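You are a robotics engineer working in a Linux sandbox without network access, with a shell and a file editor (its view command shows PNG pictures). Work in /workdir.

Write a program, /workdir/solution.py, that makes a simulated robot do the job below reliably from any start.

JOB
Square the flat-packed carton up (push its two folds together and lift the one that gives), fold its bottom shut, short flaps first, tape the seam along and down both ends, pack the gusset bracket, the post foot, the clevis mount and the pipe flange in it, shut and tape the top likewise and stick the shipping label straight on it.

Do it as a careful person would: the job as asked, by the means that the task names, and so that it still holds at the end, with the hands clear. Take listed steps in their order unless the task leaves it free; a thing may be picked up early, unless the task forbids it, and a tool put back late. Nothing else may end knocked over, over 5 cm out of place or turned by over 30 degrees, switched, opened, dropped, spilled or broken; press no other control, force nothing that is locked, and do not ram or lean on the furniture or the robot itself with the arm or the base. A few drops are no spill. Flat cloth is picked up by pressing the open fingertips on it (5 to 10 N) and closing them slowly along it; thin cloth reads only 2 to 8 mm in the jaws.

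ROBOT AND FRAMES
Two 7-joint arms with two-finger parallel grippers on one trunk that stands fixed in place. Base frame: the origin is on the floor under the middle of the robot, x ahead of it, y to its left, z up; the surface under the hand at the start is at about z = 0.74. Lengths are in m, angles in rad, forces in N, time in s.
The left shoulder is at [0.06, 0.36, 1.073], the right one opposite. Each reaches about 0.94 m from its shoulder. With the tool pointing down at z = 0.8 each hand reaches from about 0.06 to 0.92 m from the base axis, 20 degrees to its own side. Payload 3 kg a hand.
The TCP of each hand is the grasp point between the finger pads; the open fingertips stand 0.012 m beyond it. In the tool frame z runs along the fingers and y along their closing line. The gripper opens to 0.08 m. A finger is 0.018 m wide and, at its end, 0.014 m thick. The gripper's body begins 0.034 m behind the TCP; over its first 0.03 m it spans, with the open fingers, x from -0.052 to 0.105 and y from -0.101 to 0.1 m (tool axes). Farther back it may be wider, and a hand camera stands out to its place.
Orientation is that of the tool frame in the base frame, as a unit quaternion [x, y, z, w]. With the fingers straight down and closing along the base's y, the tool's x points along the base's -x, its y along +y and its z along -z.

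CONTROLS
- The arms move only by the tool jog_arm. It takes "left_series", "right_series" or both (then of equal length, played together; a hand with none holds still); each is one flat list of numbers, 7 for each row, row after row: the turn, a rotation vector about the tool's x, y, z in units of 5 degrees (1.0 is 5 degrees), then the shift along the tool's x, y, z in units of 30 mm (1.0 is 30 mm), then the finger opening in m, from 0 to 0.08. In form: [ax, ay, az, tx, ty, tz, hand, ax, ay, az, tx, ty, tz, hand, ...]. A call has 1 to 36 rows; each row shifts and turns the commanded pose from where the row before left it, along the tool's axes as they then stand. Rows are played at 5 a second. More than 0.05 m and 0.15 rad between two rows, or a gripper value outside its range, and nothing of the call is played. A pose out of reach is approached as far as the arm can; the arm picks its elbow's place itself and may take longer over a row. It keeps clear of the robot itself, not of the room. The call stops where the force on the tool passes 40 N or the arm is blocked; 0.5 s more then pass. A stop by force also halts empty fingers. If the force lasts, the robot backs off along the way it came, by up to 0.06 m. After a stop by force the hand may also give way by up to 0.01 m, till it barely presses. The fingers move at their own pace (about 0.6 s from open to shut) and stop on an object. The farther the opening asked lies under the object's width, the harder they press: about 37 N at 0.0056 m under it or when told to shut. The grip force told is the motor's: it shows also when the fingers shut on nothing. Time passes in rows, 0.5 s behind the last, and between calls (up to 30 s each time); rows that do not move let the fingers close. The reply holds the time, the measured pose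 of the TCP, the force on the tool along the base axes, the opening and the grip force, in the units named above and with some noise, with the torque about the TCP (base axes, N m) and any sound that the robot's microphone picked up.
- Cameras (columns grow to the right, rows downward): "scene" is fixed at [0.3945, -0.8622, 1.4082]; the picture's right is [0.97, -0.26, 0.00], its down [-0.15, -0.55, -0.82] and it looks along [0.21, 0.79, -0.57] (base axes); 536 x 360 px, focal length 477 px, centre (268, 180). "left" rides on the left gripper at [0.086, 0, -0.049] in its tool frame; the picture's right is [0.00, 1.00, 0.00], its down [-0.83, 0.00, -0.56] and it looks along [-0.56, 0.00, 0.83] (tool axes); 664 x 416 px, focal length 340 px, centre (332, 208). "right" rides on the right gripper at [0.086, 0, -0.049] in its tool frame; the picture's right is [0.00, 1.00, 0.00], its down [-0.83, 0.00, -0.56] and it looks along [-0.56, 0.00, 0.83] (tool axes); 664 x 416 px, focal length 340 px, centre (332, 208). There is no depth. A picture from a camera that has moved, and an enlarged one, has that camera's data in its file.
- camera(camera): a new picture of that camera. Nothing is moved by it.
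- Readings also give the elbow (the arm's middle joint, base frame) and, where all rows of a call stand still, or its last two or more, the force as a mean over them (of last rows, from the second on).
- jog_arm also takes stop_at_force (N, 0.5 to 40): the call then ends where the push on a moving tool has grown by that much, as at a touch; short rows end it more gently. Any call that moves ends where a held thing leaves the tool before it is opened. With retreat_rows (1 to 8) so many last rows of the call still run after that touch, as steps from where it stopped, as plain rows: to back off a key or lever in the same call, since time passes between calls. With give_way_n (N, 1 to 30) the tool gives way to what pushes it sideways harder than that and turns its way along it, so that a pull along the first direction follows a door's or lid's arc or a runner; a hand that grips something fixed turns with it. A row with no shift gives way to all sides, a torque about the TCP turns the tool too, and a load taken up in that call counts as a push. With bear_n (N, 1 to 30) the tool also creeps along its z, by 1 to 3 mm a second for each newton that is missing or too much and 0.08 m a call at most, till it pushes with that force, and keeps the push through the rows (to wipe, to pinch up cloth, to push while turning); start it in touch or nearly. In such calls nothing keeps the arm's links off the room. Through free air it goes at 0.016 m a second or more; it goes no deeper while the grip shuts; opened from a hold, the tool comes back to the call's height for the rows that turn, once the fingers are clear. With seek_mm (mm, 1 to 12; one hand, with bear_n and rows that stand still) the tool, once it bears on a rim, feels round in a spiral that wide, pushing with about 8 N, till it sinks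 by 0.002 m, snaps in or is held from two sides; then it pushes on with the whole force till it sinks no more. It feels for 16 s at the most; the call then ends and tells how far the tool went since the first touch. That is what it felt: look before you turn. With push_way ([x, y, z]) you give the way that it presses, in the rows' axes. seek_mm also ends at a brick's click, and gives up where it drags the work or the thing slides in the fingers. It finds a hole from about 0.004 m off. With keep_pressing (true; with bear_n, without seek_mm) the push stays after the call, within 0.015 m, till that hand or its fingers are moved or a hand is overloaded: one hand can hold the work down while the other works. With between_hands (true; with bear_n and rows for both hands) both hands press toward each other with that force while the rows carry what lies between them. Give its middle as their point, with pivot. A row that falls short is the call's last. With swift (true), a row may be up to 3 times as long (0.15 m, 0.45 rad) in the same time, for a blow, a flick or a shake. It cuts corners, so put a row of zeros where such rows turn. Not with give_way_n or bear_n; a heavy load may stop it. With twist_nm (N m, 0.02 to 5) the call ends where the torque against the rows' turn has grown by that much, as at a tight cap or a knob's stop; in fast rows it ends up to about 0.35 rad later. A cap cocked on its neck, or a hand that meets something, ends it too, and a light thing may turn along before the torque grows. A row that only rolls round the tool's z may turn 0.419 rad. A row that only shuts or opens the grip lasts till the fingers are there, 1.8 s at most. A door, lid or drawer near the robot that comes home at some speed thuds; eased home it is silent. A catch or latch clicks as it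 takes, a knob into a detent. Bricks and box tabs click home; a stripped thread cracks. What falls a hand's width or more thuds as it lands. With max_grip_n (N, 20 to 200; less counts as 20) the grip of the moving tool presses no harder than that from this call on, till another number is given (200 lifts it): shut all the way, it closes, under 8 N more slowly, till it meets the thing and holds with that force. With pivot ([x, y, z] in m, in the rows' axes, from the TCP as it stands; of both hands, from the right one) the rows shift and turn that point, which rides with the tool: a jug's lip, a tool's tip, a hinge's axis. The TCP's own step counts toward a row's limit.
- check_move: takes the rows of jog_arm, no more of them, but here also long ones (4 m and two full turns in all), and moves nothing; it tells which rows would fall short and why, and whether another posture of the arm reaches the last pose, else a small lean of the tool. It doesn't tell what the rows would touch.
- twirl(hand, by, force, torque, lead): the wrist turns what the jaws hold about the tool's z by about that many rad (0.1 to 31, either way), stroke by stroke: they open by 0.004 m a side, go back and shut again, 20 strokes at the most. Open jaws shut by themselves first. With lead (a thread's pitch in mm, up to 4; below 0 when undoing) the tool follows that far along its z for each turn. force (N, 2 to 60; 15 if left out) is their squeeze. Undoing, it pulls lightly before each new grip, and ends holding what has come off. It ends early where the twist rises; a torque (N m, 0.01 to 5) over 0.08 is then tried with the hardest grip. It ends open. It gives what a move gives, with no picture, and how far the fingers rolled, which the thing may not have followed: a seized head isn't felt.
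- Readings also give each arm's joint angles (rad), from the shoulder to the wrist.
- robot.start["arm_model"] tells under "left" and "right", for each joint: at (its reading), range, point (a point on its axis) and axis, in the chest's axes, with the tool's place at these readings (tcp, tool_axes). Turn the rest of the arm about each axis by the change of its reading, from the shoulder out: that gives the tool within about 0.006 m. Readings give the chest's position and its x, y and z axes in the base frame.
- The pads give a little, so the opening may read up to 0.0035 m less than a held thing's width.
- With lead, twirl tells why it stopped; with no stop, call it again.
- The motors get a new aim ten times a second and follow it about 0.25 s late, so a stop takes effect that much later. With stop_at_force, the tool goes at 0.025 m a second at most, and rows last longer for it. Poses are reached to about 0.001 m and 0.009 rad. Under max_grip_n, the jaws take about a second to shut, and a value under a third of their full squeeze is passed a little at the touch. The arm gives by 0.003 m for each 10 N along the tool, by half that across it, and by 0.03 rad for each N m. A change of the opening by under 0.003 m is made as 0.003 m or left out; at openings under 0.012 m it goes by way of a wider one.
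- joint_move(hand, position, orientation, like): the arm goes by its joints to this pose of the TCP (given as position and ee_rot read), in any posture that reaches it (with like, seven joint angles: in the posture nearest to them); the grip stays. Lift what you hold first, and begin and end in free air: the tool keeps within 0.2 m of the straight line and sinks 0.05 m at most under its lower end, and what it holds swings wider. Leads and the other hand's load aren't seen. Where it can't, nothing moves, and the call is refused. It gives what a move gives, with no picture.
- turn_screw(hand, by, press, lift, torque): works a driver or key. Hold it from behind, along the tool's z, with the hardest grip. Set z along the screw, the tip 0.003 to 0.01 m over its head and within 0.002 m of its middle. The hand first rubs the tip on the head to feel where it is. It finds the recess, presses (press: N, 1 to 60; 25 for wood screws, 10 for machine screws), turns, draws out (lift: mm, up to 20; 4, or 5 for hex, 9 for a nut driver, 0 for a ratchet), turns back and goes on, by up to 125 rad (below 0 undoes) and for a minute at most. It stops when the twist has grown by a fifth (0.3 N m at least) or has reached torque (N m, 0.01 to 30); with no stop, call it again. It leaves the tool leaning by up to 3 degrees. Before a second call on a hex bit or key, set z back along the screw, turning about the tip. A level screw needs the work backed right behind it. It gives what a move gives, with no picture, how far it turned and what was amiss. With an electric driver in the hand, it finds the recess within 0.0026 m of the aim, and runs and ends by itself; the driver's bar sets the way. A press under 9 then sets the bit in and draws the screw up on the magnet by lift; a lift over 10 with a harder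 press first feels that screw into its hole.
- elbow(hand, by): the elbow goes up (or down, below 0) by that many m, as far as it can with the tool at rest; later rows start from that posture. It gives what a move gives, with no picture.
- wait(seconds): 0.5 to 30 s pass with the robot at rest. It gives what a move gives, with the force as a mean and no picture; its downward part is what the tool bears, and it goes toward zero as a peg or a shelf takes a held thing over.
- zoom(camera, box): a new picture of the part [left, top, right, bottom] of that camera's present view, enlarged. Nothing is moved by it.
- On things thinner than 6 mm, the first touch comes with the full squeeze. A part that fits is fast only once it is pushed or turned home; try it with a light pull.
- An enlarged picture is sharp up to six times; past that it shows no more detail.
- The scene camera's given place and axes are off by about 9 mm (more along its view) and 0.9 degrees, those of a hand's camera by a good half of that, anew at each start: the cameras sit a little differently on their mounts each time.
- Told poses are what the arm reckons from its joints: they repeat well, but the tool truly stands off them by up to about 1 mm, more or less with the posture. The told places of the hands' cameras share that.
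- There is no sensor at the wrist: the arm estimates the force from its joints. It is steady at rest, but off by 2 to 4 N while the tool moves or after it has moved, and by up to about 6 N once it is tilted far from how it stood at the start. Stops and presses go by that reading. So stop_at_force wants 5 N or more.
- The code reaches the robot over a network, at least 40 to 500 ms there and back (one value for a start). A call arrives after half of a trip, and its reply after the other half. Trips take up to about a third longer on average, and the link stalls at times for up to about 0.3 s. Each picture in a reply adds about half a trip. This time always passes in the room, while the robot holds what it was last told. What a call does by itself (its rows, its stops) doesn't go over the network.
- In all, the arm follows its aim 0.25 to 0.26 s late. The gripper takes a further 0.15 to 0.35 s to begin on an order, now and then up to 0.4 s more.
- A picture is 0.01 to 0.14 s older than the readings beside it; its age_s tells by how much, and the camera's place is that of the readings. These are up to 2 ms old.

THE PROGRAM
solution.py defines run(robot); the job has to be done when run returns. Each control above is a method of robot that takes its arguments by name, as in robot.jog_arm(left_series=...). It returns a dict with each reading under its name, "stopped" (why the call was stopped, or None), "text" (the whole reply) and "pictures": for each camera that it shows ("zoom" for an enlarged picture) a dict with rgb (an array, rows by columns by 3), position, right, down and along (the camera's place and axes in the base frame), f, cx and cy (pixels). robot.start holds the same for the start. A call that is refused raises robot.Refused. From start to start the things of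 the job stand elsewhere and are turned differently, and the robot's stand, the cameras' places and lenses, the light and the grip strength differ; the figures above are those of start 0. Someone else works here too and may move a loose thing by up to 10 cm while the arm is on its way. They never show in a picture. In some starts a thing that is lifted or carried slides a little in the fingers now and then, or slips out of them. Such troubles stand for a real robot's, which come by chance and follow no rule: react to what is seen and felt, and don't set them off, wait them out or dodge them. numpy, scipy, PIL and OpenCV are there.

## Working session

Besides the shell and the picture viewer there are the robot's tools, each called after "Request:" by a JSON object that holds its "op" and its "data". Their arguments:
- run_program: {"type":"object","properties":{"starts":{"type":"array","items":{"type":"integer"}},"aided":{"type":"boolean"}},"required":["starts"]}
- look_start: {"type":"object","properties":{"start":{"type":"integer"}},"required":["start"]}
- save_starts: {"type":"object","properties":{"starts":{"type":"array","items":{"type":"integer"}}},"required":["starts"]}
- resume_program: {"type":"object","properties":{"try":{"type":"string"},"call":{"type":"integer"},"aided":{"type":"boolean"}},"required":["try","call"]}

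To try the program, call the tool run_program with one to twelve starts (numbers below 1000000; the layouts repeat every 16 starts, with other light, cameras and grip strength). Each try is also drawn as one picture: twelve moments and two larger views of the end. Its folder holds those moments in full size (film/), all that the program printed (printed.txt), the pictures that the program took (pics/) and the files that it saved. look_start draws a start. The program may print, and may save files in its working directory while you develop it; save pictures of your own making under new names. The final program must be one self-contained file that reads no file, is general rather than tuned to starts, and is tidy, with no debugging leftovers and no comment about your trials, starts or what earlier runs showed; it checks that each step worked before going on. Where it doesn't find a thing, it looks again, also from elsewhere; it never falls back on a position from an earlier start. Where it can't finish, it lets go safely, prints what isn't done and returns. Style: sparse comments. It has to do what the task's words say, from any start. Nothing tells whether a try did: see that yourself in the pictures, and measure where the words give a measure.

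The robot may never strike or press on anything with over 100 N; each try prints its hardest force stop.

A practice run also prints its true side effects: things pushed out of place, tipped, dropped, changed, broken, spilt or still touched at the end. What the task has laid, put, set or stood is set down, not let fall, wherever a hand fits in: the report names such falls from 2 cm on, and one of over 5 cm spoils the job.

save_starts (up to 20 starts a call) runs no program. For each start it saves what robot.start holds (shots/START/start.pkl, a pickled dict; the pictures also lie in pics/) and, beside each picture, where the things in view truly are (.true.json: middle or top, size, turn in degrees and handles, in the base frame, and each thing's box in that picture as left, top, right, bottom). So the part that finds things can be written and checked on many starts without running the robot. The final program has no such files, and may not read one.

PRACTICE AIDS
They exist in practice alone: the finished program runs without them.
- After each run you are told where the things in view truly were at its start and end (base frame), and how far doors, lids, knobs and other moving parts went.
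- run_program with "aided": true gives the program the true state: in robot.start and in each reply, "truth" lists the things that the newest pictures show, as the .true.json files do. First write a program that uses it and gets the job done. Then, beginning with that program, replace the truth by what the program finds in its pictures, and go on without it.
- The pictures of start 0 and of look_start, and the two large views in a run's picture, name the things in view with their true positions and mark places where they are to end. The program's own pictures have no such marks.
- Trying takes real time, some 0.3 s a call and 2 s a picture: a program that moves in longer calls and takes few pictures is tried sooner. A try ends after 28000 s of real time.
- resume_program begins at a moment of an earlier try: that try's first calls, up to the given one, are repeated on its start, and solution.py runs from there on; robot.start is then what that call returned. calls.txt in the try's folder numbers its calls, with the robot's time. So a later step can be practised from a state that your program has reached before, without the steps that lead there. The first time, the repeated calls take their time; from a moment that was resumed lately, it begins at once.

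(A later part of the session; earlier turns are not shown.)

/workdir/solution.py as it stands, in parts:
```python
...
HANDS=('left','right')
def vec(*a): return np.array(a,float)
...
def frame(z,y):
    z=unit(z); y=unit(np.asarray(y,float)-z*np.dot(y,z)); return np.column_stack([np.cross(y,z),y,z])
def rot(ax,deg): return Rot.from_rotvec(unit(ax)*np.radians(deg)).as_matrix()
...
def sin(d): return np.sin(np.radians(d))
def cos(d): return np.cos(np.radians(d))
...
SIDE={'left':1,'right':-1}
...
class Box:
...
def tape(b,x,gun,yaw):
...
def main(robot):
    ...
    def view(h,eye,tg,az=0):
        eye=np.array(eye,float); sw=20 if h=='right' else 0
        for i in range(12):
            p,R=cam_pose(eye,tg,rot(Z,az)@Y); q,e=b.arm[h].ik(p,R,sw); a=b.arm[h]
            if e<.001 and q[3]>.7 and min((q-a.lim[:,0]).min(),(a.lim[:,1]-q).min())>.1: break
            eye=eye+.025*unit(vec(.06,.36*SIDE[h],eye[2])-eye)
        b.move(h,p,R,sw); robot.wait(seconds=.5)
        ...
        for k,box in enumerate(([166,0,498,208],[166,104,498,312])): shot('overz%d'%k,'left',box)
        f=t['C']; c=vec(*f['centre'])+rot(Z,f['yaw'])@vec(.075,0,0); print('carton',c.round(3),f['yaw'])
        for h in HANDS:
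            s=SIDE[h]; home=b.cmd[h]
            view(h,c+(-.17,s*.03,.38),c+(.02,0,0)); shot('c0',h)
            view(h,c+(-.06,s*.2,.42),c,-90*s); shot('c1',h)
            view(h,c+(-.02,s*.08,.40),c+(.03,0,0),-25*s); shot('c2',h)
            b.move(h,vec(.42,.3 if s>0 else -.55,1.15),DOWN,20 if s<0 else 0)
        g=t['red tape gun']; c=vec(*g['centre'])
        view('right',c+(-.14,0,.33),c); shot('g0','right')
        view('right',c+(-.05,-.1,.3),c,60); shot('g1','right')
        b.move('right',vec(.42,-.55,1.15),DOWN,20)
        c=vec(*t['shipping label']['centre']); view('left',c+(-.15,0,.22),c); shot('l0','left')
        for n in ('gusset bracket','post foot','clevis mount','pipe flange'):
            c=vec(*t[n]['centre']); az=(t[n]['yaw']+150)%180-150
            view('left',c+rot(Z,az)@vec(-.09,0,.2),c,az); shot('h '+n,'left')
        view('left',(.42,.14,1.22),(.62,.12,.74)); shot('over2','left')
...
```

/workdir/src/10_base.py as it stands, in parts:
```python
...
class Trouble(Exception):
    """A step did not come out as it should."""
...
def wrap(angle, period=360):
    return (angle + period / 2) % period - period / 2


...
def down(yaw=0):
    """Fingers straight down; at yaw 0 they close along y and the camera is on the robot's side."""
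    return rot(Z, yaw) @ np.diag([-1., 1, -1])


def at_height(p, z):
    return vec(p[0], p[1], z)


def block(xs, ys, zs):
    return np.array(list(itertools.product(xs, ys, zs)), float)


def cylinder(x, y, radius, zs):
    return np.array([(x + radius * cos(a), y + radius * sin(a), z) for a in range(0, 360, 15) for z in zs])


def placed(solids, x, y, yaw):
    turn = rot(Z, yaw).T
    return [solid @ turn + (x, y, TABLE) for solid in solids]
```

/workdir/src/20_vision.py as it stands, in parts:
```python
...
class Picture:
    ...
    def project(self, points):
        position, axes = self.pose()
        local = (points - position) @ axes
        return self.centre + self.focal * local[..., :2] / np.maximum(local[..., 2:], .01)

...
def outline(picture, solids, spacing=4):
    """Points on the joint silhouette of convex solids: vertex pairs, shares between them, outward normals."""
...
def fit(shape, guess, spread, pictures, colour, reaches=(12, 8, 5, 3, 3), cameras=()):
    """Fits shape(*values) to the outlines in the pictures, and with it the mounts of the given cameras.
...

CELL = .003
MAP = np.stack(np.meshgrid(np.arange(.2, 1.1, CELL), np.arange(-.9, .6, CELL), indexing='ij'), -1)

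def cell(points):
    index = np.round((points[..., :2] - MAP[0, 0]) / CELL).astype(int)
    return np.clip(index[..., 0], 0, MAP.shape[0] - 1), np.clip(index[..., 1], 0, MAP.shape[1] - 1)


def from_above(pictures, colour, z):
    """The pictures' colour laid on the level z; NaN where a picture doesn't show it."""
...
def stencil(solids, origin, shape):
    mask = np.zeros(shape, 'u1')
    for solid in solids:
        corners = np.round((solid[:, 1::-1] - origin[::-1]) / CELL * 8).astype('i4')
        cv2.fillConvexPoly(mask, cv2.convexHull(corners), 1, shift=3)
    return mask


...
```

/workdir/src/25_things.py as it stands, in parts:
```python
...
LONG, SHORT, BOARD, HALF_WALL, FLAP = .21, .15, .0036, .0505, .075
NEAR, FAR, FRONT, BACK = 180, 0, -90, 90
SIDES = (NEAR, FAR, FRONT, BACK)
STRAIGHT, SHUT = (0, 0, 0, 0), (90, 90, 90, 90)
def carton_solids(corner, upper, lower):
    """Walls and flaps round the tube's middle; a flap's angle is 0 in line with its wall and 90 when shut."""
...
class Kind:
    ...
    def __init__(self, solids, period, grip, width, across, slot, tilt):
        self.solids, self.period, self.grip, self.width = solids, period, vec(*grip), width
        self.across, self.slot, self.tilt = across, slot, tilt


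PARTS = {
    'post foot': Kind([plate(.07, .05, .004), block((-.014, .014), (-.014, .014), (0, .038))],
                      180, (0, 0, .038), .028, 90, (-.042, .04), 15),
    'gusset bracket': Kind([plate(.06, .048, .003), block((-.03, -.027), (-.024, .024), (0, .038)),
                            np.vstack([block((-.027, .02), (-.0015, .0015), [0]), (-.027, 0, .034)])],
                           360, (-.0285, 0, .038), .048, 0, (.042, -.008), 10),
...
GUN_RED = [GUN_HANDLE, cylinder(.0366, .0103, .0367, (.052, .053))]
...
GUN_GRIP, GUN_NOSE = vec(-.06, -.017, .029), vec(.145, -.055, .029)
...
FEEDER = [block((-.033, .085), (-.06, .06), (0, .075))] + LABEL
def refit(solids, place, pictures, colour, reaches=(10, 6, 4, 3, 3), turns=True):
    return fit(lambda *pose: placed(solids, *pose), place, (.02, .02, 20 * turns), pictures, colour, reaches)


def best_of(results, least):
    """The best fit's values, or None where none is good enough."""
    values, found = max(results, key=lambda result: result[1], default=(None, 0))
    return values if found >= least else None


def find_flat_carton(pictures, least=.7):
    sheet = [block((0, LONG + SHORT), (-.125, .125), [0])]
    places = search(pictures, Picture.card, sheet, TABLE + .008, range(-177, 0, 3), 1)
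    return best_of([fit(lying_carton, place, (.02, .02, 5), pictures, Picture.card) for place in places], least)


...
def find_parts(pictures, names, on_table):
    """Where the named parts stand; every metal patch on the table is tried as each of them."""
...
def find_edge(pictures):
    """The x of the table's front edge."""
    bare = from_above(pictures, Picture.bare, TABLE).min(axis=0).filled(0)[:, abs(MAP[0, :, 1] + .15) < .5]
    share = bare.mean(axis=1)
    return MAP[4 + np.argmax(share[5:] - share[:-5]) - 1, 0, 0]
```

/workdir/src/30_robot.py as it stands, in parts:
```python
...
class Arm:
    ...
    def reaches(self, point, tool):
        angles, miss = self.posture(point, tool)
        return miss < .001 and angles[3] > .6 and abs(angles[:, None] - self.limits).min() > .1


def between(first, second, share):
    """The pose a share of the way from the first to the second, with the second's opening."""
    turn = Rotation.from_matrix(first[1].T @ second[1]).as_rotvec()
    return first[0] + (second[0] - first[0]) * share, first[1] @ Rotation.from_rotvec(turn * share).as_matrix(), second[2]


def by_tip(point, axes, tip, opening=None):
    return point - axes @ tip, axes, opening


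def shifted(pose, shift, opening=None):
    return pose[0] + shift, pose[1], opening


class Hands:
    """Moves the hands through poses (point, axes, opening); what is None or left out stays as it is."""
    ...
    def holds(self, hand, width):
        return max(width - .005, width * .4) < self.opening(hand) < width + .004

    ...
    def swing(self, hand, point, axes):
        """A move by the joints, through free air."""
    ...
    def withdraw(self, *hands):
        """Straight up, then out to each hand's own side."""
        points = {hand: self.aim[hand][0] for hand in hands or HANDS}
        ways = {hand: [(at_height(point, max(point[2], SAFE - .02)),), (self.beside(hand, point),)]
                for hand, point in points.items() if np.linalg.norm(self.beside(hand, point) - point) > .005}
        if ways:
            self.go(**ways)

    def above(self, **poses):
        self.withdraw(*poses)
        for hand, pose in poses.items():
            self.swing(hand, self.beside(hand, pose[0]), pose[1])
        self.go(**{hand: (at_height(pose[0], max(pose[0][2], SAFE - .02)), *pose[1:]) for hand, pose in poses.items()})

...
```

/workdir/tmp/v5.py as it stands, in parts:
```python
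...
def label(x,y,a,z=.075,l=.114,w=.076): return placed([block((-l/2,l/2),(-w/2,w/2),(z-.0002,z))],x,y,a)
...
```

```bash
cd /workdir; python3 - <<'E'
s=open('/workdir/src/20_vision.py').read()
s=s.replace('''CELL = .003
''','''def rough_fit(shape, guess, spans, pictures, colour):
    """Varies one value after another within its span until the shape covers the colour best."""
    images = [cv2.resize(colour(picture) - .5, None, fx=.5, fy=.5, interpolation=cv2.INTER_AREA) for picture in pictures]

    def cover(values):
        total, solids = 0., shape(*values)
        for picture, image in zip(pictures, images):
            mask = np.zeros(image.shape, 'u1')
            for solid in solids:
                cv2.fillConvexPoly(mask, cv2.convexHull((picture.project(solid) * 4).astype('i4')), 1, shift=3)
            total += image[mask > 0].sum()
        return total - 25 * np.sum(abs(values - guess)[free] / np.array(spans)[free])

    values, free = np.array(guess, float), np.flatnonzero(spans)
    for scale in (1, .6, .3, .15):
        for k in free:
            values = max((values + np.eye(len(values))[k] * spans[k] * scale * n for n in np.linspace(-1, 1, 9)), key=cover)
    return values


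CELL = .003
''')
open('/workdir/src/20_vision.py','w').write(s)
E
cat > src/28_box.py <<'E'


# ---------------------------------------------------------------- the standing carton and the room round it

PAD = vec(0, 0, .003)
FINGERTIP = vec(0, 0, .012)
CRATE_TOP = TABLE + .075


class Box:
    """The opened carton. It stands bottom up (0), on its end (1) or upright (2), by the quarter turns made."""

    def __init__(self, turns, x, y, yaw, corner=90., *flaps):
        self.turns, self.centre, self.yaw, self.corner = turns, vec(x, y, 0), yaw, corner
        self.flaps = dict(zip(SIDES, flaps or STRAIGHT))
        self.middle = TABLE + (FLAP + HALF_WALL, LONG / 2 + BOARD, HALF_WALL + BOARD / 2)[turns]
        self.rim = self.middle + HALF_WALL + .0008

    def values(self):
        return vec(*self.centre[:2], self.yaw, self.corner, *self.flaps.values())

    def having(self, angle, *sides):
        box = Box(self.turns, *self.values())
        box.flaps.update(dict.fromkeys(sides, angle))
        return box

    def solids(self):
        axes = rot(Z, self.yaw) @ rot(Y, -90 * (self.turns == 1))
        solids = carton_solids(self.corner, self.flaps.values(), SHUT if self.turns else STRAIGHT)
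        return [solid @ axes.T + at_height(self.centre, self.middle) for solid in solids]

    def at(self, along, across, above=0.):
        return self.centre + rot(Z, self.yaw) @ vec(along, across, self.rim + above)

    def on_flap(self, side, angle, out, gap=0., lean=20, opening=.06, along=0., face=1):
        """Both fingertips against a flap at this angle, `out` from its hinge, on its outer face (1) or inner (-1)."""
        turn = rot(Z, self.yaw + side + 180)
        half, lower = (LONG / 2, BOARD) if side in (NEAR, FAR) else (SHORT / 2, 0)
        point = vec(-half - BOARD / 2, along, self.rim - lower) + rot(Y, angle) @ vec(-face * (.012 + gap), 0, out)
        return by_tip(self.centre + turn @ point, turn @ rot(Y, -lean) @ down(), PAD, opening)


def under_flap(angle, lean, out):
    """How far from the hinge the fingertips must stay for the fingers to clear the edge of a spread flap."""
    wedge = -angle - lean
    return max(out, FLAP - (.012 * cos(wedge) - .0085) / sin(wedge)) if wedge > 3 else out


def relief(crates, solids):
    """The heights of everything on the table, a little widened."""
    heights = np.where(crates, CRATE_TOP, TABLE)
    for solid in solids:
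        heights = np.maximum(heights, stencil([solid], MAP[0, 0], heights.shape) * solid[:, 2].max())
    return cv2.dilate(heights, np.ones((5, 5)))


def hand_points(opening):
    """Points on the underside of a hand, in its tool frame."""
    across, fingers = np.linspace(-.1, .1, 21), vec(-1, 1)
    return np.vstack([block((-.022, 0, .022), across, [-.036]), block((-.033, .033), across, [-.052]),
                      block([-.052], (-.017, 0, .017), [-.04]), block((.06, .075, .09, .105), (-.022, 0, .022), [-.035]),
                      block((-.009, .009), np.outer(fingers, opening / 2 + vec(0, .007, .014)).ravel(), [.012]),
                      block((-.01, .01), fingers * (opening / 2 + .024), [-.02])])


def headroom(heights, pose):
    points = hand_points(pose[2]) @ pose[1].T + pose[0]
    return np.min(points[:, 2] - heights[cell(points)])
E
cat > src/40_job.py <<'E'


# ---------------------------------------------------------------- the job

WORK_YAW, OPENING_YAW = -30, -40
SWEEP = np.hypot(LONG + SHORT, 2 * (HALF_WALL + FLAP)) / 2
LEFT_VIEWS = [('left', vec(.42, .14, 1.22), vec(.62, .12, TABLE), 0), ('left', vec(.58, .3, 1.15), vec(.58, .08, TABLE), -90),
              ('left', vec(.4, .3, 1.1), vec(.55, .2, TABLE), -20), ('left', vec(.62, .1, 1.12), vec(.6, .1, TABLE), -60)]
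RIGHT_VIEWS = [('right', vec(.42, -.48, 1.22), vec(.62, -.45, TABLE), 0), ('right', vec(.55, -.58, 1.15), vec(.72, -.55, TABLE), 0),
               ('right', vec(.6, -.65, 1.15), vec(.6, -.4, TABLE), 90)]


def along_fold(lying):
    return vec(cos(lying[2]), sin(lying[2]), 0)


def flat_middle(lying):
    return at_height(lying, TABLE) + along_fold(lying) * (LONG + SHORT) / 2


def apart(first, second):
    return np.hypot(*np.subtract(first[:2], second[:2]))


def slant(yaw):
    """Fingers pointing 45 degrees down along yaw, one over the other, the camera on the right."""
    return rot(Z, yaw) @ frame((1, 0, -1), -Z)


class Job:
    def __init__(self, robot):
        self.hands = Hands(robot)
        self.edge = self.crates = self.gun = self.label = self.lying = self.box = None
        self.work = self.opening_place = None
        self.parts, self.packed = {}, []

    def attempt(self, action, *arguments, times=3):
        """Repeats an action that raises Trouble, with the hands taken clear in between."""
        for left in reversed(range(times)):
            try:
                return action(*arguments)
            except Trouble as trouble:
                if not left:
                    raise
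                print('Trying again:', trouble)
                self.hands.withdraw()

    # ------------------------------------------------------------ looking

    def seek(self, what, find, views, pictures=()):
        """What find makes of the pictures, with further views added until it finds something."""
        pictures, views = list(pictures), list(views)
        while True:
            found = find(pictures) if pictures else None
            if found is not None:
                return found
            if not views:
                raise Trouble(f'the {what} is not to be seen')
            self.hands.withdraw(views[0][0])
            pictures.append(self.hands.view(*views.pop(0)))

    def survey(self):
        """Finds everything, and learns the cameras' mounts from the flat carton's outline."""
        hands = self.hands
        hands.go(**{hand: (at_height(hands.aim[hand][0], SAFE),) for hand in HANDS})
        seen = {hand: [hands.view(*views[0])] for hand, views in zip(HANDS, (LEFT_VIEWS, RIGHT_VIEWS))}
        lying = self.seek('carton', lambda pictures: find_flat_carton(pictures, 0), LEFT_VIEWS[1:] + RIGHT_VIEWS[1:],
                          seen['left'] + seen['right'])
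        middle = flat_middle(lying)
        for hand, side in SIDE.items():
            seen[hand].append(hands.view(hand, middle + (-.17, .03 * side, .38), middle + .02 * X, 0))
            seen[hand].append(hands.view(hand, middle + (-.06, .2 * side, .42), middle, -90 * side))
            if hand == 'left':
                left = [seen[hand][0], hands.view(*LEFT_VIEWS[1])]
        pictures = seen['left'] + seen['right']
        self.lying, found = fit(lying_carton, lying, (.02, .02, 5), pictures, Picture.card, (14, 10, 6, 4, 3, 3),
                                list(hands.cameras.values()))
        if found < .7:
            raise Trouble('the flat carton is not clearly seen')
        self.edge = find_edge(pictures)
        blue = from_above(pictures + left, Picture.blue, CRATE_TOP).min(axis=0).filled(0)
        self.crates = cv2.morphologyEx((blue > .4).astype('u1'), cv2.MORPH_OPEN, np.ones((3, 3))) > 0
        self.gun = self.seek('tape gun', find_gun, RIGHT_VIEWS[1:], seen['right'][:2])
        self.label = self.seek('label', find_label, LEFT_VIEWS[2:], left)
        self.look_for_parts(LEFT_VIEWS[2:], left)
        ahead = max(.56, .33 + .6 * self.edge)
        self.work = vec(ahead, max(-.18, self.gun[1] + .3, .8 * ahead - .66), 0)
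        self.opening_place = vec(max(self.edge - .025, .39), max(-.165, self.gun[1] + .41), OPENING_YAW)
        hands.divide = self.work[1]

    def look_for_parts(self, views, pictures=()):
        names = [name for name in PARTS if name not in self.packed]

        def on_table(x, y):
            return (self.edge < x < self.edge + .4 and -.3 < y < .5 and apart((x - .02, y), self.label) > .085
                    and (self.box is None or apart((x, y), self.box.centre) > .1))

        def find(pictures):
            found = find_parts(pictures, names, on_table)
            self.parts = found
            return found if len(found) == len(names) and len(pictures) > 1 else None

        self.seek('whole set of parts', find, views, pictures)

    def side_view(self, hand, target):
        eye, yaw = ((-.1, .3, 1.17), -70) if hand == 'left' else ((.07, -.4, 1.17), 100)
        self.hands.withdraw(hand)
        return self.hands.view(hand, at_height(target, 0) + eye, target, yaw)

    def side_views(self, target):
        self.hands.withdraw()
        self.side_view('right', target)
        return [self.side_view('left', target), self.hands.picture('right')]

    def look_at_lying(self, expected):
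        pictures = self.side_views(flat_middle(expected))
        guess = rough_fit(lying_carton, expected, (.08, .08, 25, 35), pictures, Picture.card)
        self.lying, found = fit(lying_carton, guess, (.02, .02, 5, 10), pictures, Picture.card)
        if found < .6:
            raise Trouble('the lying carton is not clearly seen')

    def look_at_box(self, *expected):
        """Measures the carton, starting from each of the expected states."""
        pictures = self.side_views(at_height(expected[0].centre, expected[0].middle))
        results = []
        for box in expected:
            def shape(*values):
                return Box(box.turns, *values).solids()
            guess = rough_fit(shape, box.values(), (.06, .06, 20, 30 * (box.turns == 0), 70, 70, 70, 70), pictures, Picture.card)
            values, found = fit(shape, guess, (.02, .02, 5, 10, 10, 10, 10, 10), pictures, Picture.card)
            results.append((Box(box.turns, *values), found))
            if found > .85:
                break
        box = best_of(results, .6)
        if box is None:
            raise Trouble('the carton is not clearly seen')
        self.box = box
        return pictures

    def follow_box(self, picture):
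        """Corrects the carton's place from one picture."""
        box = self.box

        def moved(*place):
            return Box(box.turns, *place, *box.values()[3:])
        place, found = fit(lambda *place: moved(*place).solids(), box.values()[:3], (.01, .01, 3), [picture], Picture.card)
        if found > .45:
            self.box = moved(*place)

    def heights(self, without=None, box=None):
        solids = [solid for name, place in self.parts.items() if name != without
                  for solid in placed(PARTS[name].solids, *place)]
        return relief(self.crates, solids + placed(FEEDER, *self.label) + (box.solids() if box else []))

    # ------------------------------------------------------------ handling the parts

    def choose_grip(self, name, place, heights, packing):
        """A (turn, tilt, rise) for which the hand is clear; with packing, one that suits the part's slot."""
        kind = PARTS[name]
        period = (kind.period if packing else min(kind.period, 180)) or 30
        yaws = [wrap(place[2] + kind.across + turn + 90) - 90 for turn in range(0, 360, period)]
        yaws.sort(key=lambda yaw: abs(yaw + 100))
        tilts = (kind.tilt, kind.tilt + 8) if packing else (0, 15, 25)
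        for rise, yaw, tilt in itertools.product((0, .003, .006), yaws, tilts):
            grip = yaw - place[2], tilt, rise
            pose = kind.grip_pose(place, *grip)
            if headroom(heights, pose) > .001 and self.hands.arms['left'].reaches(*pose[:2]):
                return grip
        return None

    def take_part(self, name, grip):
        hands, kind = self.hands, PARTS[name]
        pose = kind.grip_pose(self.parts[name], *grip)
        hands.withdraw('left')
        hands.swing('left', at_height(pose[0], 1.02), pose[1])
        for height in (.11, .03):
            hands.go(left=shifted(pose, height * Z, pose[2]))
            hands.grip(left=pose[2])
            place, found = refit(kind.solids, self.parts[name], [hands.picture('left')], Picture.metal,
                                 (16, 10, 6, 4, 3), kind.period > 0)
            if found < .35 or apart(place, self.parts[name]) > .015:
                raise Trouble(f'the {name} is not where it was')
            self.parts[name] = place
            pose = kind.grip_pose(place, *grip)
        hands.go(left=pose, step=.01, feel=10)
        hands.grip(left=0)
        if not hands.holds('left', kind.width) or hands.pose('left')[0][2] > pose[0][2] + .005:
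            hands.grip(left=pose[2])
            raise Trouble(f'the {name} is not gripped')

    def carry(self, name, yaws, tilt, goal, height):
        """Lifts the held part and takes it over the goal, turning between the two yaws."""
        hands = self.hands
        start = at_height(hands.aim['left'][0], height)
        hands.go(left=(start,), step=.025)
        hands.go(left=[(start + (at_height(goal, height) - start) * share, down(yaws[0] + (yaws[1] - yaws[0]) * share) @ rot(Y, tilt))
                       for share in (.25, .5, .75, 1)], step=.03)
        if not hands.holds('left', PARTS[name].width):
            raise Trouble(f'the {name} has left the fingers')

    def handle(self, action, name):
        """Runs action(name); after a failure the part is put down, if still held, and looked for afresh."""
        hands = self.hands

        def once():
            if name not in self.parts:
                self.look_for_parts(LEFT_VIEWS)
            try:
                action(name)
            except Trouble:
                if hands.aim['left'][2] == 0 and hands.holds('left', PARTS[name].width):
                    self.set_down(name, self.parts[name])
                hands.grip(left=PARTS[name].width + .02)
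                self.parts.pop(name, None)
                raise
        self.attempt(once, times=5)

    def set_down(self, name, place):
        hands, kind = self.hands, PARTS[name]
        point, start = placed([kind.grip], *place)[0], hands.aim['left'][0]
        if apart(point, start) > .02:
            hands.go(left=[(at_height(start, .95),), (at_height(point, .95),)], step=.03)
        hands.go(left=(at_height(hands.aim['left'][0], point[2] + .02),), step=.02)
        hands.go(left=(hands.aim['left'][0] - .022 * Z,), step=.004, feel=6)
        hands.grip(left=kind.width + .02)
        hands.go(left=(hands.aim['left'][0] + .1 * Z,))

    def open_box(self):
        return self.box if self.box else Box(2, *self.work[:2], WORK_YAW, 90, -69, -69, -69, -69)

    def in_the_way(self, name, place, heights):
        if self.box is None:
            middles = flat_middle(self.opening_place), (flat_middle(self.opening_place) + flat_middle(self.lying)) / 2
            if apart(place, middles[0]) < SWEEP + .05 or apart(place, middles[1]) < SWEEP + .01 or apart(place, self.work) < .24:
                return True
        return self.choose_grip(name, place, heights, True) is None

    def park(self, name):
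        """Sets a part down on the nearest free spot from which it can be packed."""
        kind, place = PARTS[name], self.parts[name]
        now, later = self.heights(name, self.box), self.heights(name, self.open_box())
        grip = self.choose_grip(name, place, now, False)
        if grip is None:
            raise Trouble(f'there is no room to grip the {name}')
        free = cv2.distanceTransform((later <= TABLE).astype('u1'), cv2.DIST_L2, 3) * CELL > .05
        spots = block(np.arange(self.edge + .05, self.edge + .3, .015), np.arange(0, .4, .015), [0])
        spots = sorted(spots[free[cell(spots)]], key=lambda spot: apart(spot, place))
        yaw = place[2] + grip[0]
        for spot, turned in itertools.product(spots, sorted(range(-180, 1, 45), key=lambda other: abs(other - yaw))):
            goal = vec(*spot[:2], turned - grip[0] if kind.period else 0)
            pose = kind.grip_pose(goal, turned - goal[2], *grip[1:])
            if (headroom(now, pose) > .004 and not self.in_the_way(name, goal, later)
                    and self.hands.arms['left'].reaches(*pose[:2])):
                break
        else:
            raise Trouble(f'there is no free spot for the {name}')
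        self.take_part(name, grip)
        way = np.linspace(at_height(place, 0), spot, 20)[:, None] + cylinder(0, 0, .05, [0])
        self.carry(name, (yaw, turned), grip[1], pose[0], pose[0][2] + now[cell(way)].max() - TABLE + .02)
        self.set_down(name, goal)
        self.parts[name] = goal

    def make_room(self):
        def clear(name):
            if self.in_the_way(name, self.parts[name], self.heights(name, self.open_box())):
                self.park(name)
        for name in sorted(PARTS, key=lambda name: -self.parts[name][1]):
            self.handle(clear, name)

    # ------------------------------------------------------------ squaring up

    def slide_flat(self):
        """Draws the flat carton under the fingertips to where both its folds are free."""
        hands, goal = self.hands, self.opening_place
        start, end = at_height(flat_middle(self.lying), TABLE + .027), at_height(flat_middle(goal), TABLE + .027)
        yaw = self.lying[2] + 90
        hands.withdraw()
        hands.above(right=(start, down(yaw), .08))
        hands.go(right=(start + .02 * Z,))
        hands.go(right=(start,), step=.008)
        hands.go(right=[(start,)] * 4, bear=10)
        start = hands.aim['right'][0]
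        end[2] = start[2]
        hands.go(right=[(start + (end - start) * .7,), (end, down(goal[2] + 90))], step=.012, turn=4, bear=10)
        hands.go(right=(hands.aim['right'][0] + .03 * Z,), step=.01)
        self.look_at_lying(vec(*goal, 2))

    def unfold(self):
        """Pushes the folds together and lifts the right one, past square, as the card springs back."""
        hands, turn = self.hands, rot(Z, self.lying[2] + 90)
        fold = at_height(self.lying, TABLE)

        def poses(corner, squeeze=.012, lift=0.):
            tilt = np.clip(corner - 42, 11, 33)
            left = vec(0, -squeeze / 2, max(.004, .0015 + .018 * sin(tilt)) + lift)
            right = vec(0, .001 + squeeze / 2 - LONG - SHORT * cos(corner), .0093 + SHORT * sin(corner) + lift)
            return (by_tip(fold + turn @ left, turn @ rot(X, -tilt) @ down(-90), vec(-.009, 0, .012), .05),
                    by_tip(fold + turn @ right, turn @ rot(X, 18) @ down(-90), vec(.009, 0, .012), .05))

        def go(step, *way):
            hands.go(step=step, **dict(zip(HANDS, map(list, zip(*way)))))

        hands.above(**dict(zip(HANDS, poses(0, -.016))))
        go(.045, poses(0, -.016, .03))
        go(.008, poses(0, -.016))
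        go(.005, poses(0))
        go(.012, *[poses(corner, lift=np.clip(corner - 32, 0, 8) * .0004) for corner in [*range(4, 85, 4), *range(78, 31, -6)]])
        hands.go(step=.02, **{hand: (hands.aim[hand][0] + turn @ vec(0, .02 * side, .01),) for hand, side in SIDE.items()})
        self.look_at_lying(vec(*self.lying[:3], 36))

    def open_up(self):
        for _ in range(3):
            if apart(self.lying, self.opening_place) < .02 and abs(self.lying[2] - OPENING_YAW) < 8:
                break
            self.slide_flat()
        try:
            self.unfold()
        except Trouble:
            self.look_at_lying(vec(*self.lying[:3], 20))
            raise
        if self.lying[3] < 25:
            raise Trouble('the carton has not opened')

    def stand_up(self):
        """Takes the carton by the upper of its bottom flaps and stands it bottom up on the work place."""
        hands, (_, _, yaw, corner) = self.hands, self.lying
        along, depth = along_fold(self.lying), rot(Z, yaw) @ Y
        point = (at_height(self.lying, TABLE + 1.5 * BOARD + SHORT * sin(corner) + .012)
                 + along * (SHORT * cos(corner) + LONG / 2 - .04) - depth * (HALF_WALL + .055))
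        axes = rot(Z, yaw) @ rot(X, 62) @ down()
        hands.above(right=(point - .08 * depth, axes, .07))
        hands.go(right=[(point - .08 * depth + .12 * Z,), (point - .06 * depth + .005 * Z,)])
        hands.go(right=[(point - .005 * Z,), (point, axes, .035)], step=.02)
        hands.grip(right=0)
        try:
            if not hands.holds('right', BOARD):
                raise Trouble('the flap is not gripped')
            goal = self.work + rot(Z, WORK_YAW) @ vec(SHORT * cos(corner) / 2 - .04, SHORT * sin(corner) / 2, TABLE + .232)
            hands.go(right=[(point + .08 * Z,), (point + .17 * Z, rot(Z, yaw) @ rot(X, 35) @ down()),
                            (goal + .04 * Z, down(WORK_YAW))], step=.025, turn=6)
            hands.go(right=(goal - .015 * Z,), step=.006, feel=6)
        finally:
            hands.grip(right=.05)
            hands.go(right=(hands.aim['right'][0] - .07 * hands.aim['right'][1][:, 2],))
        self.look_at_box(Box(0, *self.work[:2], WORK_YAW, corner))

    def shear(self):
        """Holds the two short flaps and bends the corners past square and back."""
        hands, box = self.hands, self.box

        def pose(hand, share, corner, lean=10, out=.056, opening=0.):
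            side, yaw = -SIDE[hand], box.yaw + (WORK_YAW - box.yaw) * share
            turn = rot(Z, yaw + corner - 90)
            point = (box.centre + (self.work - box.centre) * share + rot(Z, yaw) @ vec(side * LONG / 2, 0, box.rim - BOARD)
                     + turn @ vec(side * (BOARD / 2 + out * sin(lean)), 0, out * cos(lean)))
            return point, turn @ rot(Y, side * lean) @ down(90 * side), opening

        def go(step, *way):
            hands.go(step=step, turn=6, **{hand: [pose(hand, *point) for point in way] for hand in HANDS})

        hands.above(**{hand: pose(hand, 0, box.corner, 0, .15, .05) for hand in reversed(HANDS)})
        go(.025, (0, box.corner, 0, .056, .05))
        try:
            go(.02, (0, box.corner, 0, .056, .02), *[(0, box.corner, 0)] * 2, (0, box.corner))
            if not all(hands.holds(hand, BOARD) for hand in HANDS):
                raise Trouble('the short flaps are not gripped')
            go(.02, *[(share, box.corner + (133 - box.corner) * share) for share in np.linspace(0, 1, 13)])
            go(.02, *[(1, corner) for corner in np.linspace(133, 92, 7)])
        finally:
            hands.grip(left=.04, right=.04)
        go(.02, (1, 92, 10, .13, .04))

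    def square_up(self):
        self.attempt(self.open_up)
        self.attempt(self.stand_up)

        def square():
            try:
                self.shear()
            finally:
                self.look_at_box(Box(0, *self.work[:2], WORK_YAW), self.box)
            if abs(self.box.corner - 90) > 7:
                raise Trouble(f'the corners stand at {self.box.corner:.0f} degrees')
        self.attempt(square)

    # ------------------------------------------------------------ the flaps

    def spread(self, sides, far):
        """Bends two opposite flaps outward so far that they stay out of the hands' way."""
        hands, box = self.hands, self.box

        def poses(angle, out, gap=0., lean=15):
            return {hand: box.on_flap(side, max(0, box.flaps[side]) if angle is None else angle, out, gap,
                                      lean * (.6 if side == FAR else 1), face=-1) for hand, side in zip(HANDS, sides)}

        def go(step, *way):
            hands.go(step=step, **{hand: [point[hand] for point in way] for hand in HANDS})

        hands.above(**poses(None, .15, .01, 18))
        go(.03, poses(None, .11, .006, 18), poses(None, .058, .006, 18))
        go(.012, *[poses(-angle, .055, lean=15 + max(0, angle - 90) / 4) for angle in np.linspace(0, far, 14)])
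        go(.02, *[poses(-angle, .055) for angle in (100, 80, 50, 30)], poses(-10, .15, lean=20))

    def fold_short_flaps(self):
        hands, box = self.hands, self.box
        ways = {}
        for hand, side, lean in (('left', NEAR, 24), ('right', FAR, 14)):
            def pose(angle, out, more=0.):
                return box.on_flap(side, angle, under_flap(angle, lean, out) + more, lean=lean)
            first = min(box.flaps[side], 20) - np.interp(box.flaps[side], (-69, 0), (7, 14))
            ways[hand] = ([pose(first, .065, .025), pose(first, .065, .003)],
                          [pose(angle, .06 - max(angle, 0) * .00012) for angle in np.linspace(first, 120, 18)],
                          [pose(angle, .047) for angle in (90, 65, 40)] + [pose(10, .15)])
        hands.above(**{hand: way[0][0] for hand, way in ways.items()})
        for k, step in enumerate((.03, .012, .02)):
            hands.go(step=step, **{hand: way[k] for hand, way in ways.items()})

    def fold_long_flaps(self):
        """The left hand holds the short flaps under the front one, then folds the back one and stays on the seam."""
        hands, box = self.hands, self.box

        def front(angle, out=.06, more=0.):
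            return box.on_flap(FRONT, angle, under_flap(angle, 32, out) + more, lean=32, along=-.06, opening=.04)

        def back(angle, out=.06, more=0., gap=0.):
            lean = np.interp(angle, (0, 80), (22, 0))
            axes = rot(Z, box.yaw) @ rot(X, -lean) @ rot(Y, -20) @ down()
            point, upright, _ = box.on_flap(BACK, angle, under_flap(angle, lean, out) + more, gap, along=-.075)
            return by_tip(point + upright @ PAD, axes, PAD + .032 * Y, .05)

        def behind(pose, side):
            first = min(box.flaps[side], 10) - 7
            return [pose(first + 16, more=.05), pose(first, more=.02), pose(first, more=.003)]

        def arc(pose, side, end):
            return [pose(angle, .066 - max(0, angle + 20) * .00022) for angle in np.linspace(min(box.flaps[side], 10) - 5, end, 15)]

        def over(along, across, above):
            return by_tip(box.at(along, across, above), down(box.yaw - 90), PAD, .08)

        hands.above(right=front(-25, .2), left=over(0, .048, .15))
        hands.go(step=.03, left=over(0, .048, .07), right=behind(front, FRONT))
        hands.go(step=.008, left=over(0, .048, .0055))
        hands.go(step=.012, right=arc(front, FRONT, 60))
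        hands.go(step=.02, left=[over(0, .055, .09), over(-.02, .14, .13)], right=[front(60, .049), front(75, .045)])
        hands.go(step=.004, right=front(85, .043))
        hands.go(step=.03, left=[back(-30, .17)] + behind(back, BACK))
        hands.go(step=.012, left=arc(back, BACK, 75))
        hands.go(step=.004, left=[back(85, .045), back(90, .045, gap=-.004)])
        hands.go(step=.02, right=[front(60), front(0, .15)])

    def spread_until(self, sides, far):
        def once():
            try:
                self.spread(sides, far)
            finally:
                self.look_at_box(self.box.having(-far / 2, *sides))
            if max(self.box.flaps[side] for side in sides) > 20 - far / 2:
                raise Trouble('the flaps have not stayed spread')
        self.attempt(once)

    def shut_short_flaps(self):
        try:
            self.fold_short_flaps()
        finally:
            self.look_at_box(self.box.having(60, NEAR, FAR))
        if min(self.box.flaps[NEAR], self.box.flaps[FAR]) < 25:
            raise Trouble('the short flaps have not stayed folded')

    # ------------------------------------------------------------ taping

    def take_gun(self):
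        """Gives the pose at which the gun was gripped and its nose in the tool frame."""
        hands = self.hands
        near = ('right', at_height(self.gun, 1.1) - .14 * X, at_height(self.gun, TABLE), 0)
        self.gun = self.seek('tape gun', find_gun, [near] + RIGHT_VIEWS)
        heights = relief(self.crates, [])

        def grip():
            pose = placed([GUN_GRIP], *self.gun)[0], down(self.gun[2]), .05
            return shifted(pose, np.clip(.002 - headroom(heights, pose), 0, .012) * Z, .05)

        hands.swing('right', at_height(grip()[0], 1.02), grip()[1])
        hands.go(right=shifted(grip(), .1 * Z, .08))
        hands.grip(right=.08)
        place, found = refit(GUN_RED, self.gun, [hands.picture('right')], Picture.scarlet)
        if found < .35 or apart(place, self.gun) > .012:
            raise Trouble('the tape gun is not where it was')
        self.gun = place
        pose = grip()
        hands.go(right=shifted(pose, .04 * Z, .05))
        hands.go(right=pose, step=.01, feel=10)
        hands.grip(right=0)
        if not hands.holds('right', .022):
            hands.grip(right=.05)
            raise Trouble('the tape gun is not gripped')
        point, axes, _ = hands.aim['right']
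        return (point, axes), axes.T @ (placed([GUN_NOSE], *self.gun)[0] - point)

    def run_tape(self, nose):
        """Up the far wall, along the seam and down the near wall; drawing the gun away parts the tape."""
        hands, box = self.hands, self.box

        def roll(step, *way):
            hands.go(right=[(box.at(along, 0, above), rot(Z, box.yaw) @ rot(Y, -lean) @ frame(Y, X)) for along, above, lean in way],
                     tip=nose, step=step, turn=4 if step < .04 else 6)

        def on_back_flap(gap):
            return box.on_flap(BACK, 90, .024, gap, lean=40, opening=.08)

        roll(.045, (.15, .07, -20))
        roll(.02, (.135, -.047, -25))
        roll(.003, (.108, -.047, -25))
        roll(.004, (.108, 0, -25))
        roll(.002, (.106, .006, -15), (.1, .008, 0))
        roll(.004, (.04, .008, 5))
        hands.go(left=[(box.at(-.08, 0, .04),), (box.at(-.09, .1, .06),), (box.at(-.05, .12, .06), on_back_flap(0)[1]),
                       on_back_flap(.02)], step=.03)
        hands.go(left=on_back_flap(-.002), step=.004)
        roll(.006, (-.1, .008, 15))
        roll(.003, (-.112, .011, 25), (-.124, .009, 40), (-.128, 0, 55), (-.126, -.012, 60), (-.119, -.014, 62), (-.113, -.016, 64))
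        roll(.004, (-.113, -.053, 64))
        roll(.003, (-.115, -.053, 56), (-.116, -.053, 48), (-.118, -.053, 40))
        roll(.008, (-.15, -.048, 40))
        hands.go(left=on_back_flap(.1), step=.02)
        roll(.03, (-.19, .06, 30))

    def put_gun_back(self, rest, nose):
        hands, (point, axes) = self.hands, rest
        hands.withdraw('left')
        hands.go(right=(self.box.at(0, -.25, .1), rot(Z, self.box.yaw) @ frame(Y, X)), tip=nose)
        hands.go(right=(point + .3 * Z, axes), turn=6)
        hands.go(right=(point + .03 * Z,), step=.03)
        hands.go(right=(point - .005 * Z,), step=.005, feel=6)
        hands.grip(right=.05)
        hands.go(right=(point + .15 * Z,))

    def shut_and_tape(self):
        hands = self.hands
        self.fold_long_flaps()
        self.box = self.box.having(90, *SIDES)
        self.follow_box(self.side_view('right', self.box.at(0, 0, -.05)))
        for left in reversed(range(3)):
            try:
                rest, nose = self.take_gun()
                break
            except Trouble:
                if not left:
                    raise
        try:
            hands.go(right=(rest[0] + .3 * Z,), step=.03)
            self.run_tape(nose)
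        finally:
            self.put_gun_back(rest, nose)
        self.look_at_box(self.box)

    def shut_bottom(self):
        self.spread_until((BACK, FRONT), 110)
        self.attempt(self.shut_short_flaps)
        self.shut_and_tape()

    def shut_top(self):
        self.attempt(self.shut_short_flaps)
        self.shut_and_tape()

    # ------------------------------------------------------------ turning over and packing

    def quarter_turn(self):
        """Squeezes the long walls between the hands and turns the carton a quarter, its far end down."""
        hands, box = self.hands, self.box
        first = box.turns == 0
        height, roll, goal_yaw, goal_z = (.037, 55, WORK_YAW + 5, .1085) if first else (.05, 80, WORK_YAW, .089)
        start = at_height(box.centre, box.middle) - .037 * (Z if first else rot(Z, box.yaw) @ X)
        goal = at_height(self.work, TABLE + goal_z)

        def poses(centre, share, gap):
            turn = rot(Z, box.yaw + (goal_yaw - box.yaw) * share) @ rot(Y, 90 * share)
            return {hand: by_tip(centre + turn @ vec(0, side * (SHORT / 2 + BOARD + gap), height),
                                 turn @ rot(Y, -roll) @ rot(Z, 90 * side) @ rot(Y, 70) @ down(), vec(.009, 0, .012), .06 * (side < 0))
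                    for hand, side in reversed(SIDE.items())}

        def go(step, *way):
            hands.go(step=step, turn=6, **{hand: [point[hand] for point in way] for hand in HANDS})

        hands.above(**poses(start, 0, .03))
        go(.03, poses(start, 0, .02))
        go(.006, poses(start, 0, .004))
        go(.003, poses(start, 0, -.003))
        go(.015, *[poses(at_height(start + (goal - start) * share, TABLE + .155), share, -.003) for share in np.linspace(0, 1, 16)],
           poses(goal + .01 * Z, 1, -.003))
        go(.004, poses(goal - .001 * Z, 1, -.003))
        go(.005, poses(goal, 1, .004), poses(goal, 1, .025))

    def turn_upright(self):
        for _ in range(5):
            turns = self.box.turns
            try:
                self.quarter_turn()
            except Trouble as trouble:
                print('Looking again:', trouble)
            states = [Box(0, *self.work[:2], WORK_YAW, 90, *SHUT), Box(2, *self.work[:2], WORK_YAW),
                      Box(1, *(self.work + rot(Z, WORK_YAW) @ X * .037)[:2], WORK_YAW)]
            self.look_at_box(*sorted(states, key=lambda box: abs(box.turns - turns - .9)))
            if self.box.turns == 2:
                return
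        raise Trouble('the carton has not come upright')

    def pack_part(self, name):
        hands, kind = self.hands, PARTS[name]
        grip = self.choose_grip(name, self.parts[name], self.heights(name, self.box), True)
        if grip is None:
            self.park(name)
            grip = self.choose_grip(name, self.parts[name], self.heights(name, self.box), True)
        self.take_part(name, grip)
        self.follow_box(hands.picture('right'))
        box = self.box
        self.carry(name, (self.parts[name][2] + grip[0], box.yaw - 90), grip[1], box.at(*kind.slot), box.rim + .1)
        axes = rot(Z, box.yaw) @ rot(Y, -12 * np.sign(kind.slot[0])) @ down(-90) @ rot(Y, grip[1])
        hands.go(left=(box.at(*kind.slot, .01), axes), step=.025)
        hands.go(left=(box.at(*kind.slot, -.053),), step=.005, feel=6)
        if hands.pose('left')[0][2] > box.rim - .03:
            raise Trouble(f'the {name} does not go down into the carton')
        hands.grip(left=kind.width + .01)
        self.packed.append(name)
        del self.parts[name]
        hands.go(left=(hands.aim['left'][0] + .12 * Z,), step=.02)

    def pack(self):
        self.turn_upright()
        self.spread_until((BACK, FRONT), 135)
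        self.spread_until((NEAR, FAR), 135)
        for name in PARTS:
            self.handle(self.pack_part, name)
        self.look_at_box(self.box)

    # ------------------------------------------------------------ the label

    def take_label(self):
        hands = self.hands
        near = ('left', at_height(self.label, 1.04) - .15 * X, at_height(self.label, CRATE_TOP), 0)
        self.label = self.seek('label', find_label, [near] + LEFT_VIEWS)
        axes, ahead = slant(self.label[2]), rot(Z, self.label[2]) @ X
        pose = by_tip(at_height(self.label, CRATE_TOP + .0005) - .041 * ahead, axes, FINGERTIP, .04)
        hands.swing('left', pose[0] - .08 * ahead + .2 * Z, axes)
        hands.go(left=shifted(pose, -.06 * ahead, .04), step=.03)
        hands.go(left=pose, step=.01)
        hands.go(left=[shifted(pose, .002 * ahead + .004 * Z, .02), shifted(pose, .005 * ahead + .012 * Z, .006),
                       shifted(pose, .006 * ahead + .015 * Z, 0)], step=.004)
        hands.grip(left=0)
        hands.go(left=shifted(pose, .04 * Z), step=.006)
        hands.go(left=shifted(pose, .15 * Z), step=.008)

    def lay_label(self):
        """Its free end touches first and is pressed on by the right hand before the left lets go."""
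        hands, box = self.hands, self.box
        across, ahead = .035, rot(Z, box.yaw) @ X

        def held(angle, length=.096):
            return by_tip(box.at(.057 - length * cos(angle), across, .002 + length * sin(angle)), slant(box.yaw), FINGERTIP)

        def finger(along, above):
            return by_tip(box.at(along, across, .0135 + above), rot(Z, box.yaw) @ rot(Y, 20) @ down(180), PAD, .035)

        hands.go(left=shifted(held(55), .04 * Z), step=.03)
        hands.picture('right')
        hands.go(left=[held(angle) for angle in range(55, 29, -5)] + [held(angle, .095) for angle in (25, 20, 15, 12)], step=.005)
        hands.swing('right', box.at(.15, -.1, .22), finger(0, 0)[1])
        hands.go(right=[finger(.07, .08), finger(.045, .01)], step=.02)
        hands.go(right=[finger(.045, -.004), finger(.045, .006), finger(.015, .006), finger(.015, -.004)], step=.003)
        hands.grip(left=.012)
        point = hands.aim['left'][0]
        hands.go(left=[(point - .02 * ahead,), (point - .05 * ahead + .01 * Z,)], step=.004)
        hands.go(left=(point + rot(Z, box.yaw) @ vec(-.11, .1, .11),), step=.03)
        for along in (-.015, -.045):
            hands.go(right=[finger(along + .03, .01), finger(along, .01), finger(along, -.004)], step=.004)
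        hands.go(right=finger(-.04, .1), step=.02)

    def stick_label(self):
        self.take_label()
        self.lay_label()
        self.look_at_box(self.box)

    def steps(self):
        return [('finding the things', self.survey), ('making room', self.make_room), ('squaring the carton up', self.square_up),
                ('shutting and taping the bottom', self.shut_bottom), ('packing the parts', self.pack),
                ('shutting and taping the top', self.shut_top), ('sticking the label on', self.stick_label)]


def run(robot):
    job = Job(robot)
    steps = job.steps()
    try:
        while steps:
            steps[0][1]()
            steps.pop(0)
    except (Trouble, robot.Refused) as trouble:
        print(f'Stopped: {trouble}. Not done: {"; ".join(name for name, _ in steps)}.')
    job.hands.withdraw()
E
python3 - <<'E'
s=open('/workdir/src/25_things.py').read()
s=s.replace('''        self.across, self.slot, self.tilt = across, slot, tilt
''','''        self.across, self.slot, self.tilt = across, slot, tilt

    def grip_pose(self, place, turn, tilt, rise):
        return placed([self.grip], *place)[0] + rise * Z, down(place[2] + turn) @ rot(Y, tilt), self.width + .02
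''')
open('/workdir/src/25_things.py','w').write(s)
E
cat src/*.py > tmp/all.py; python3 -c "exec(open('/workdir/tmp/all.py').read())"; wc tmp/all.py
```

```text
 1382  7619 66788 tmp/all.py
```

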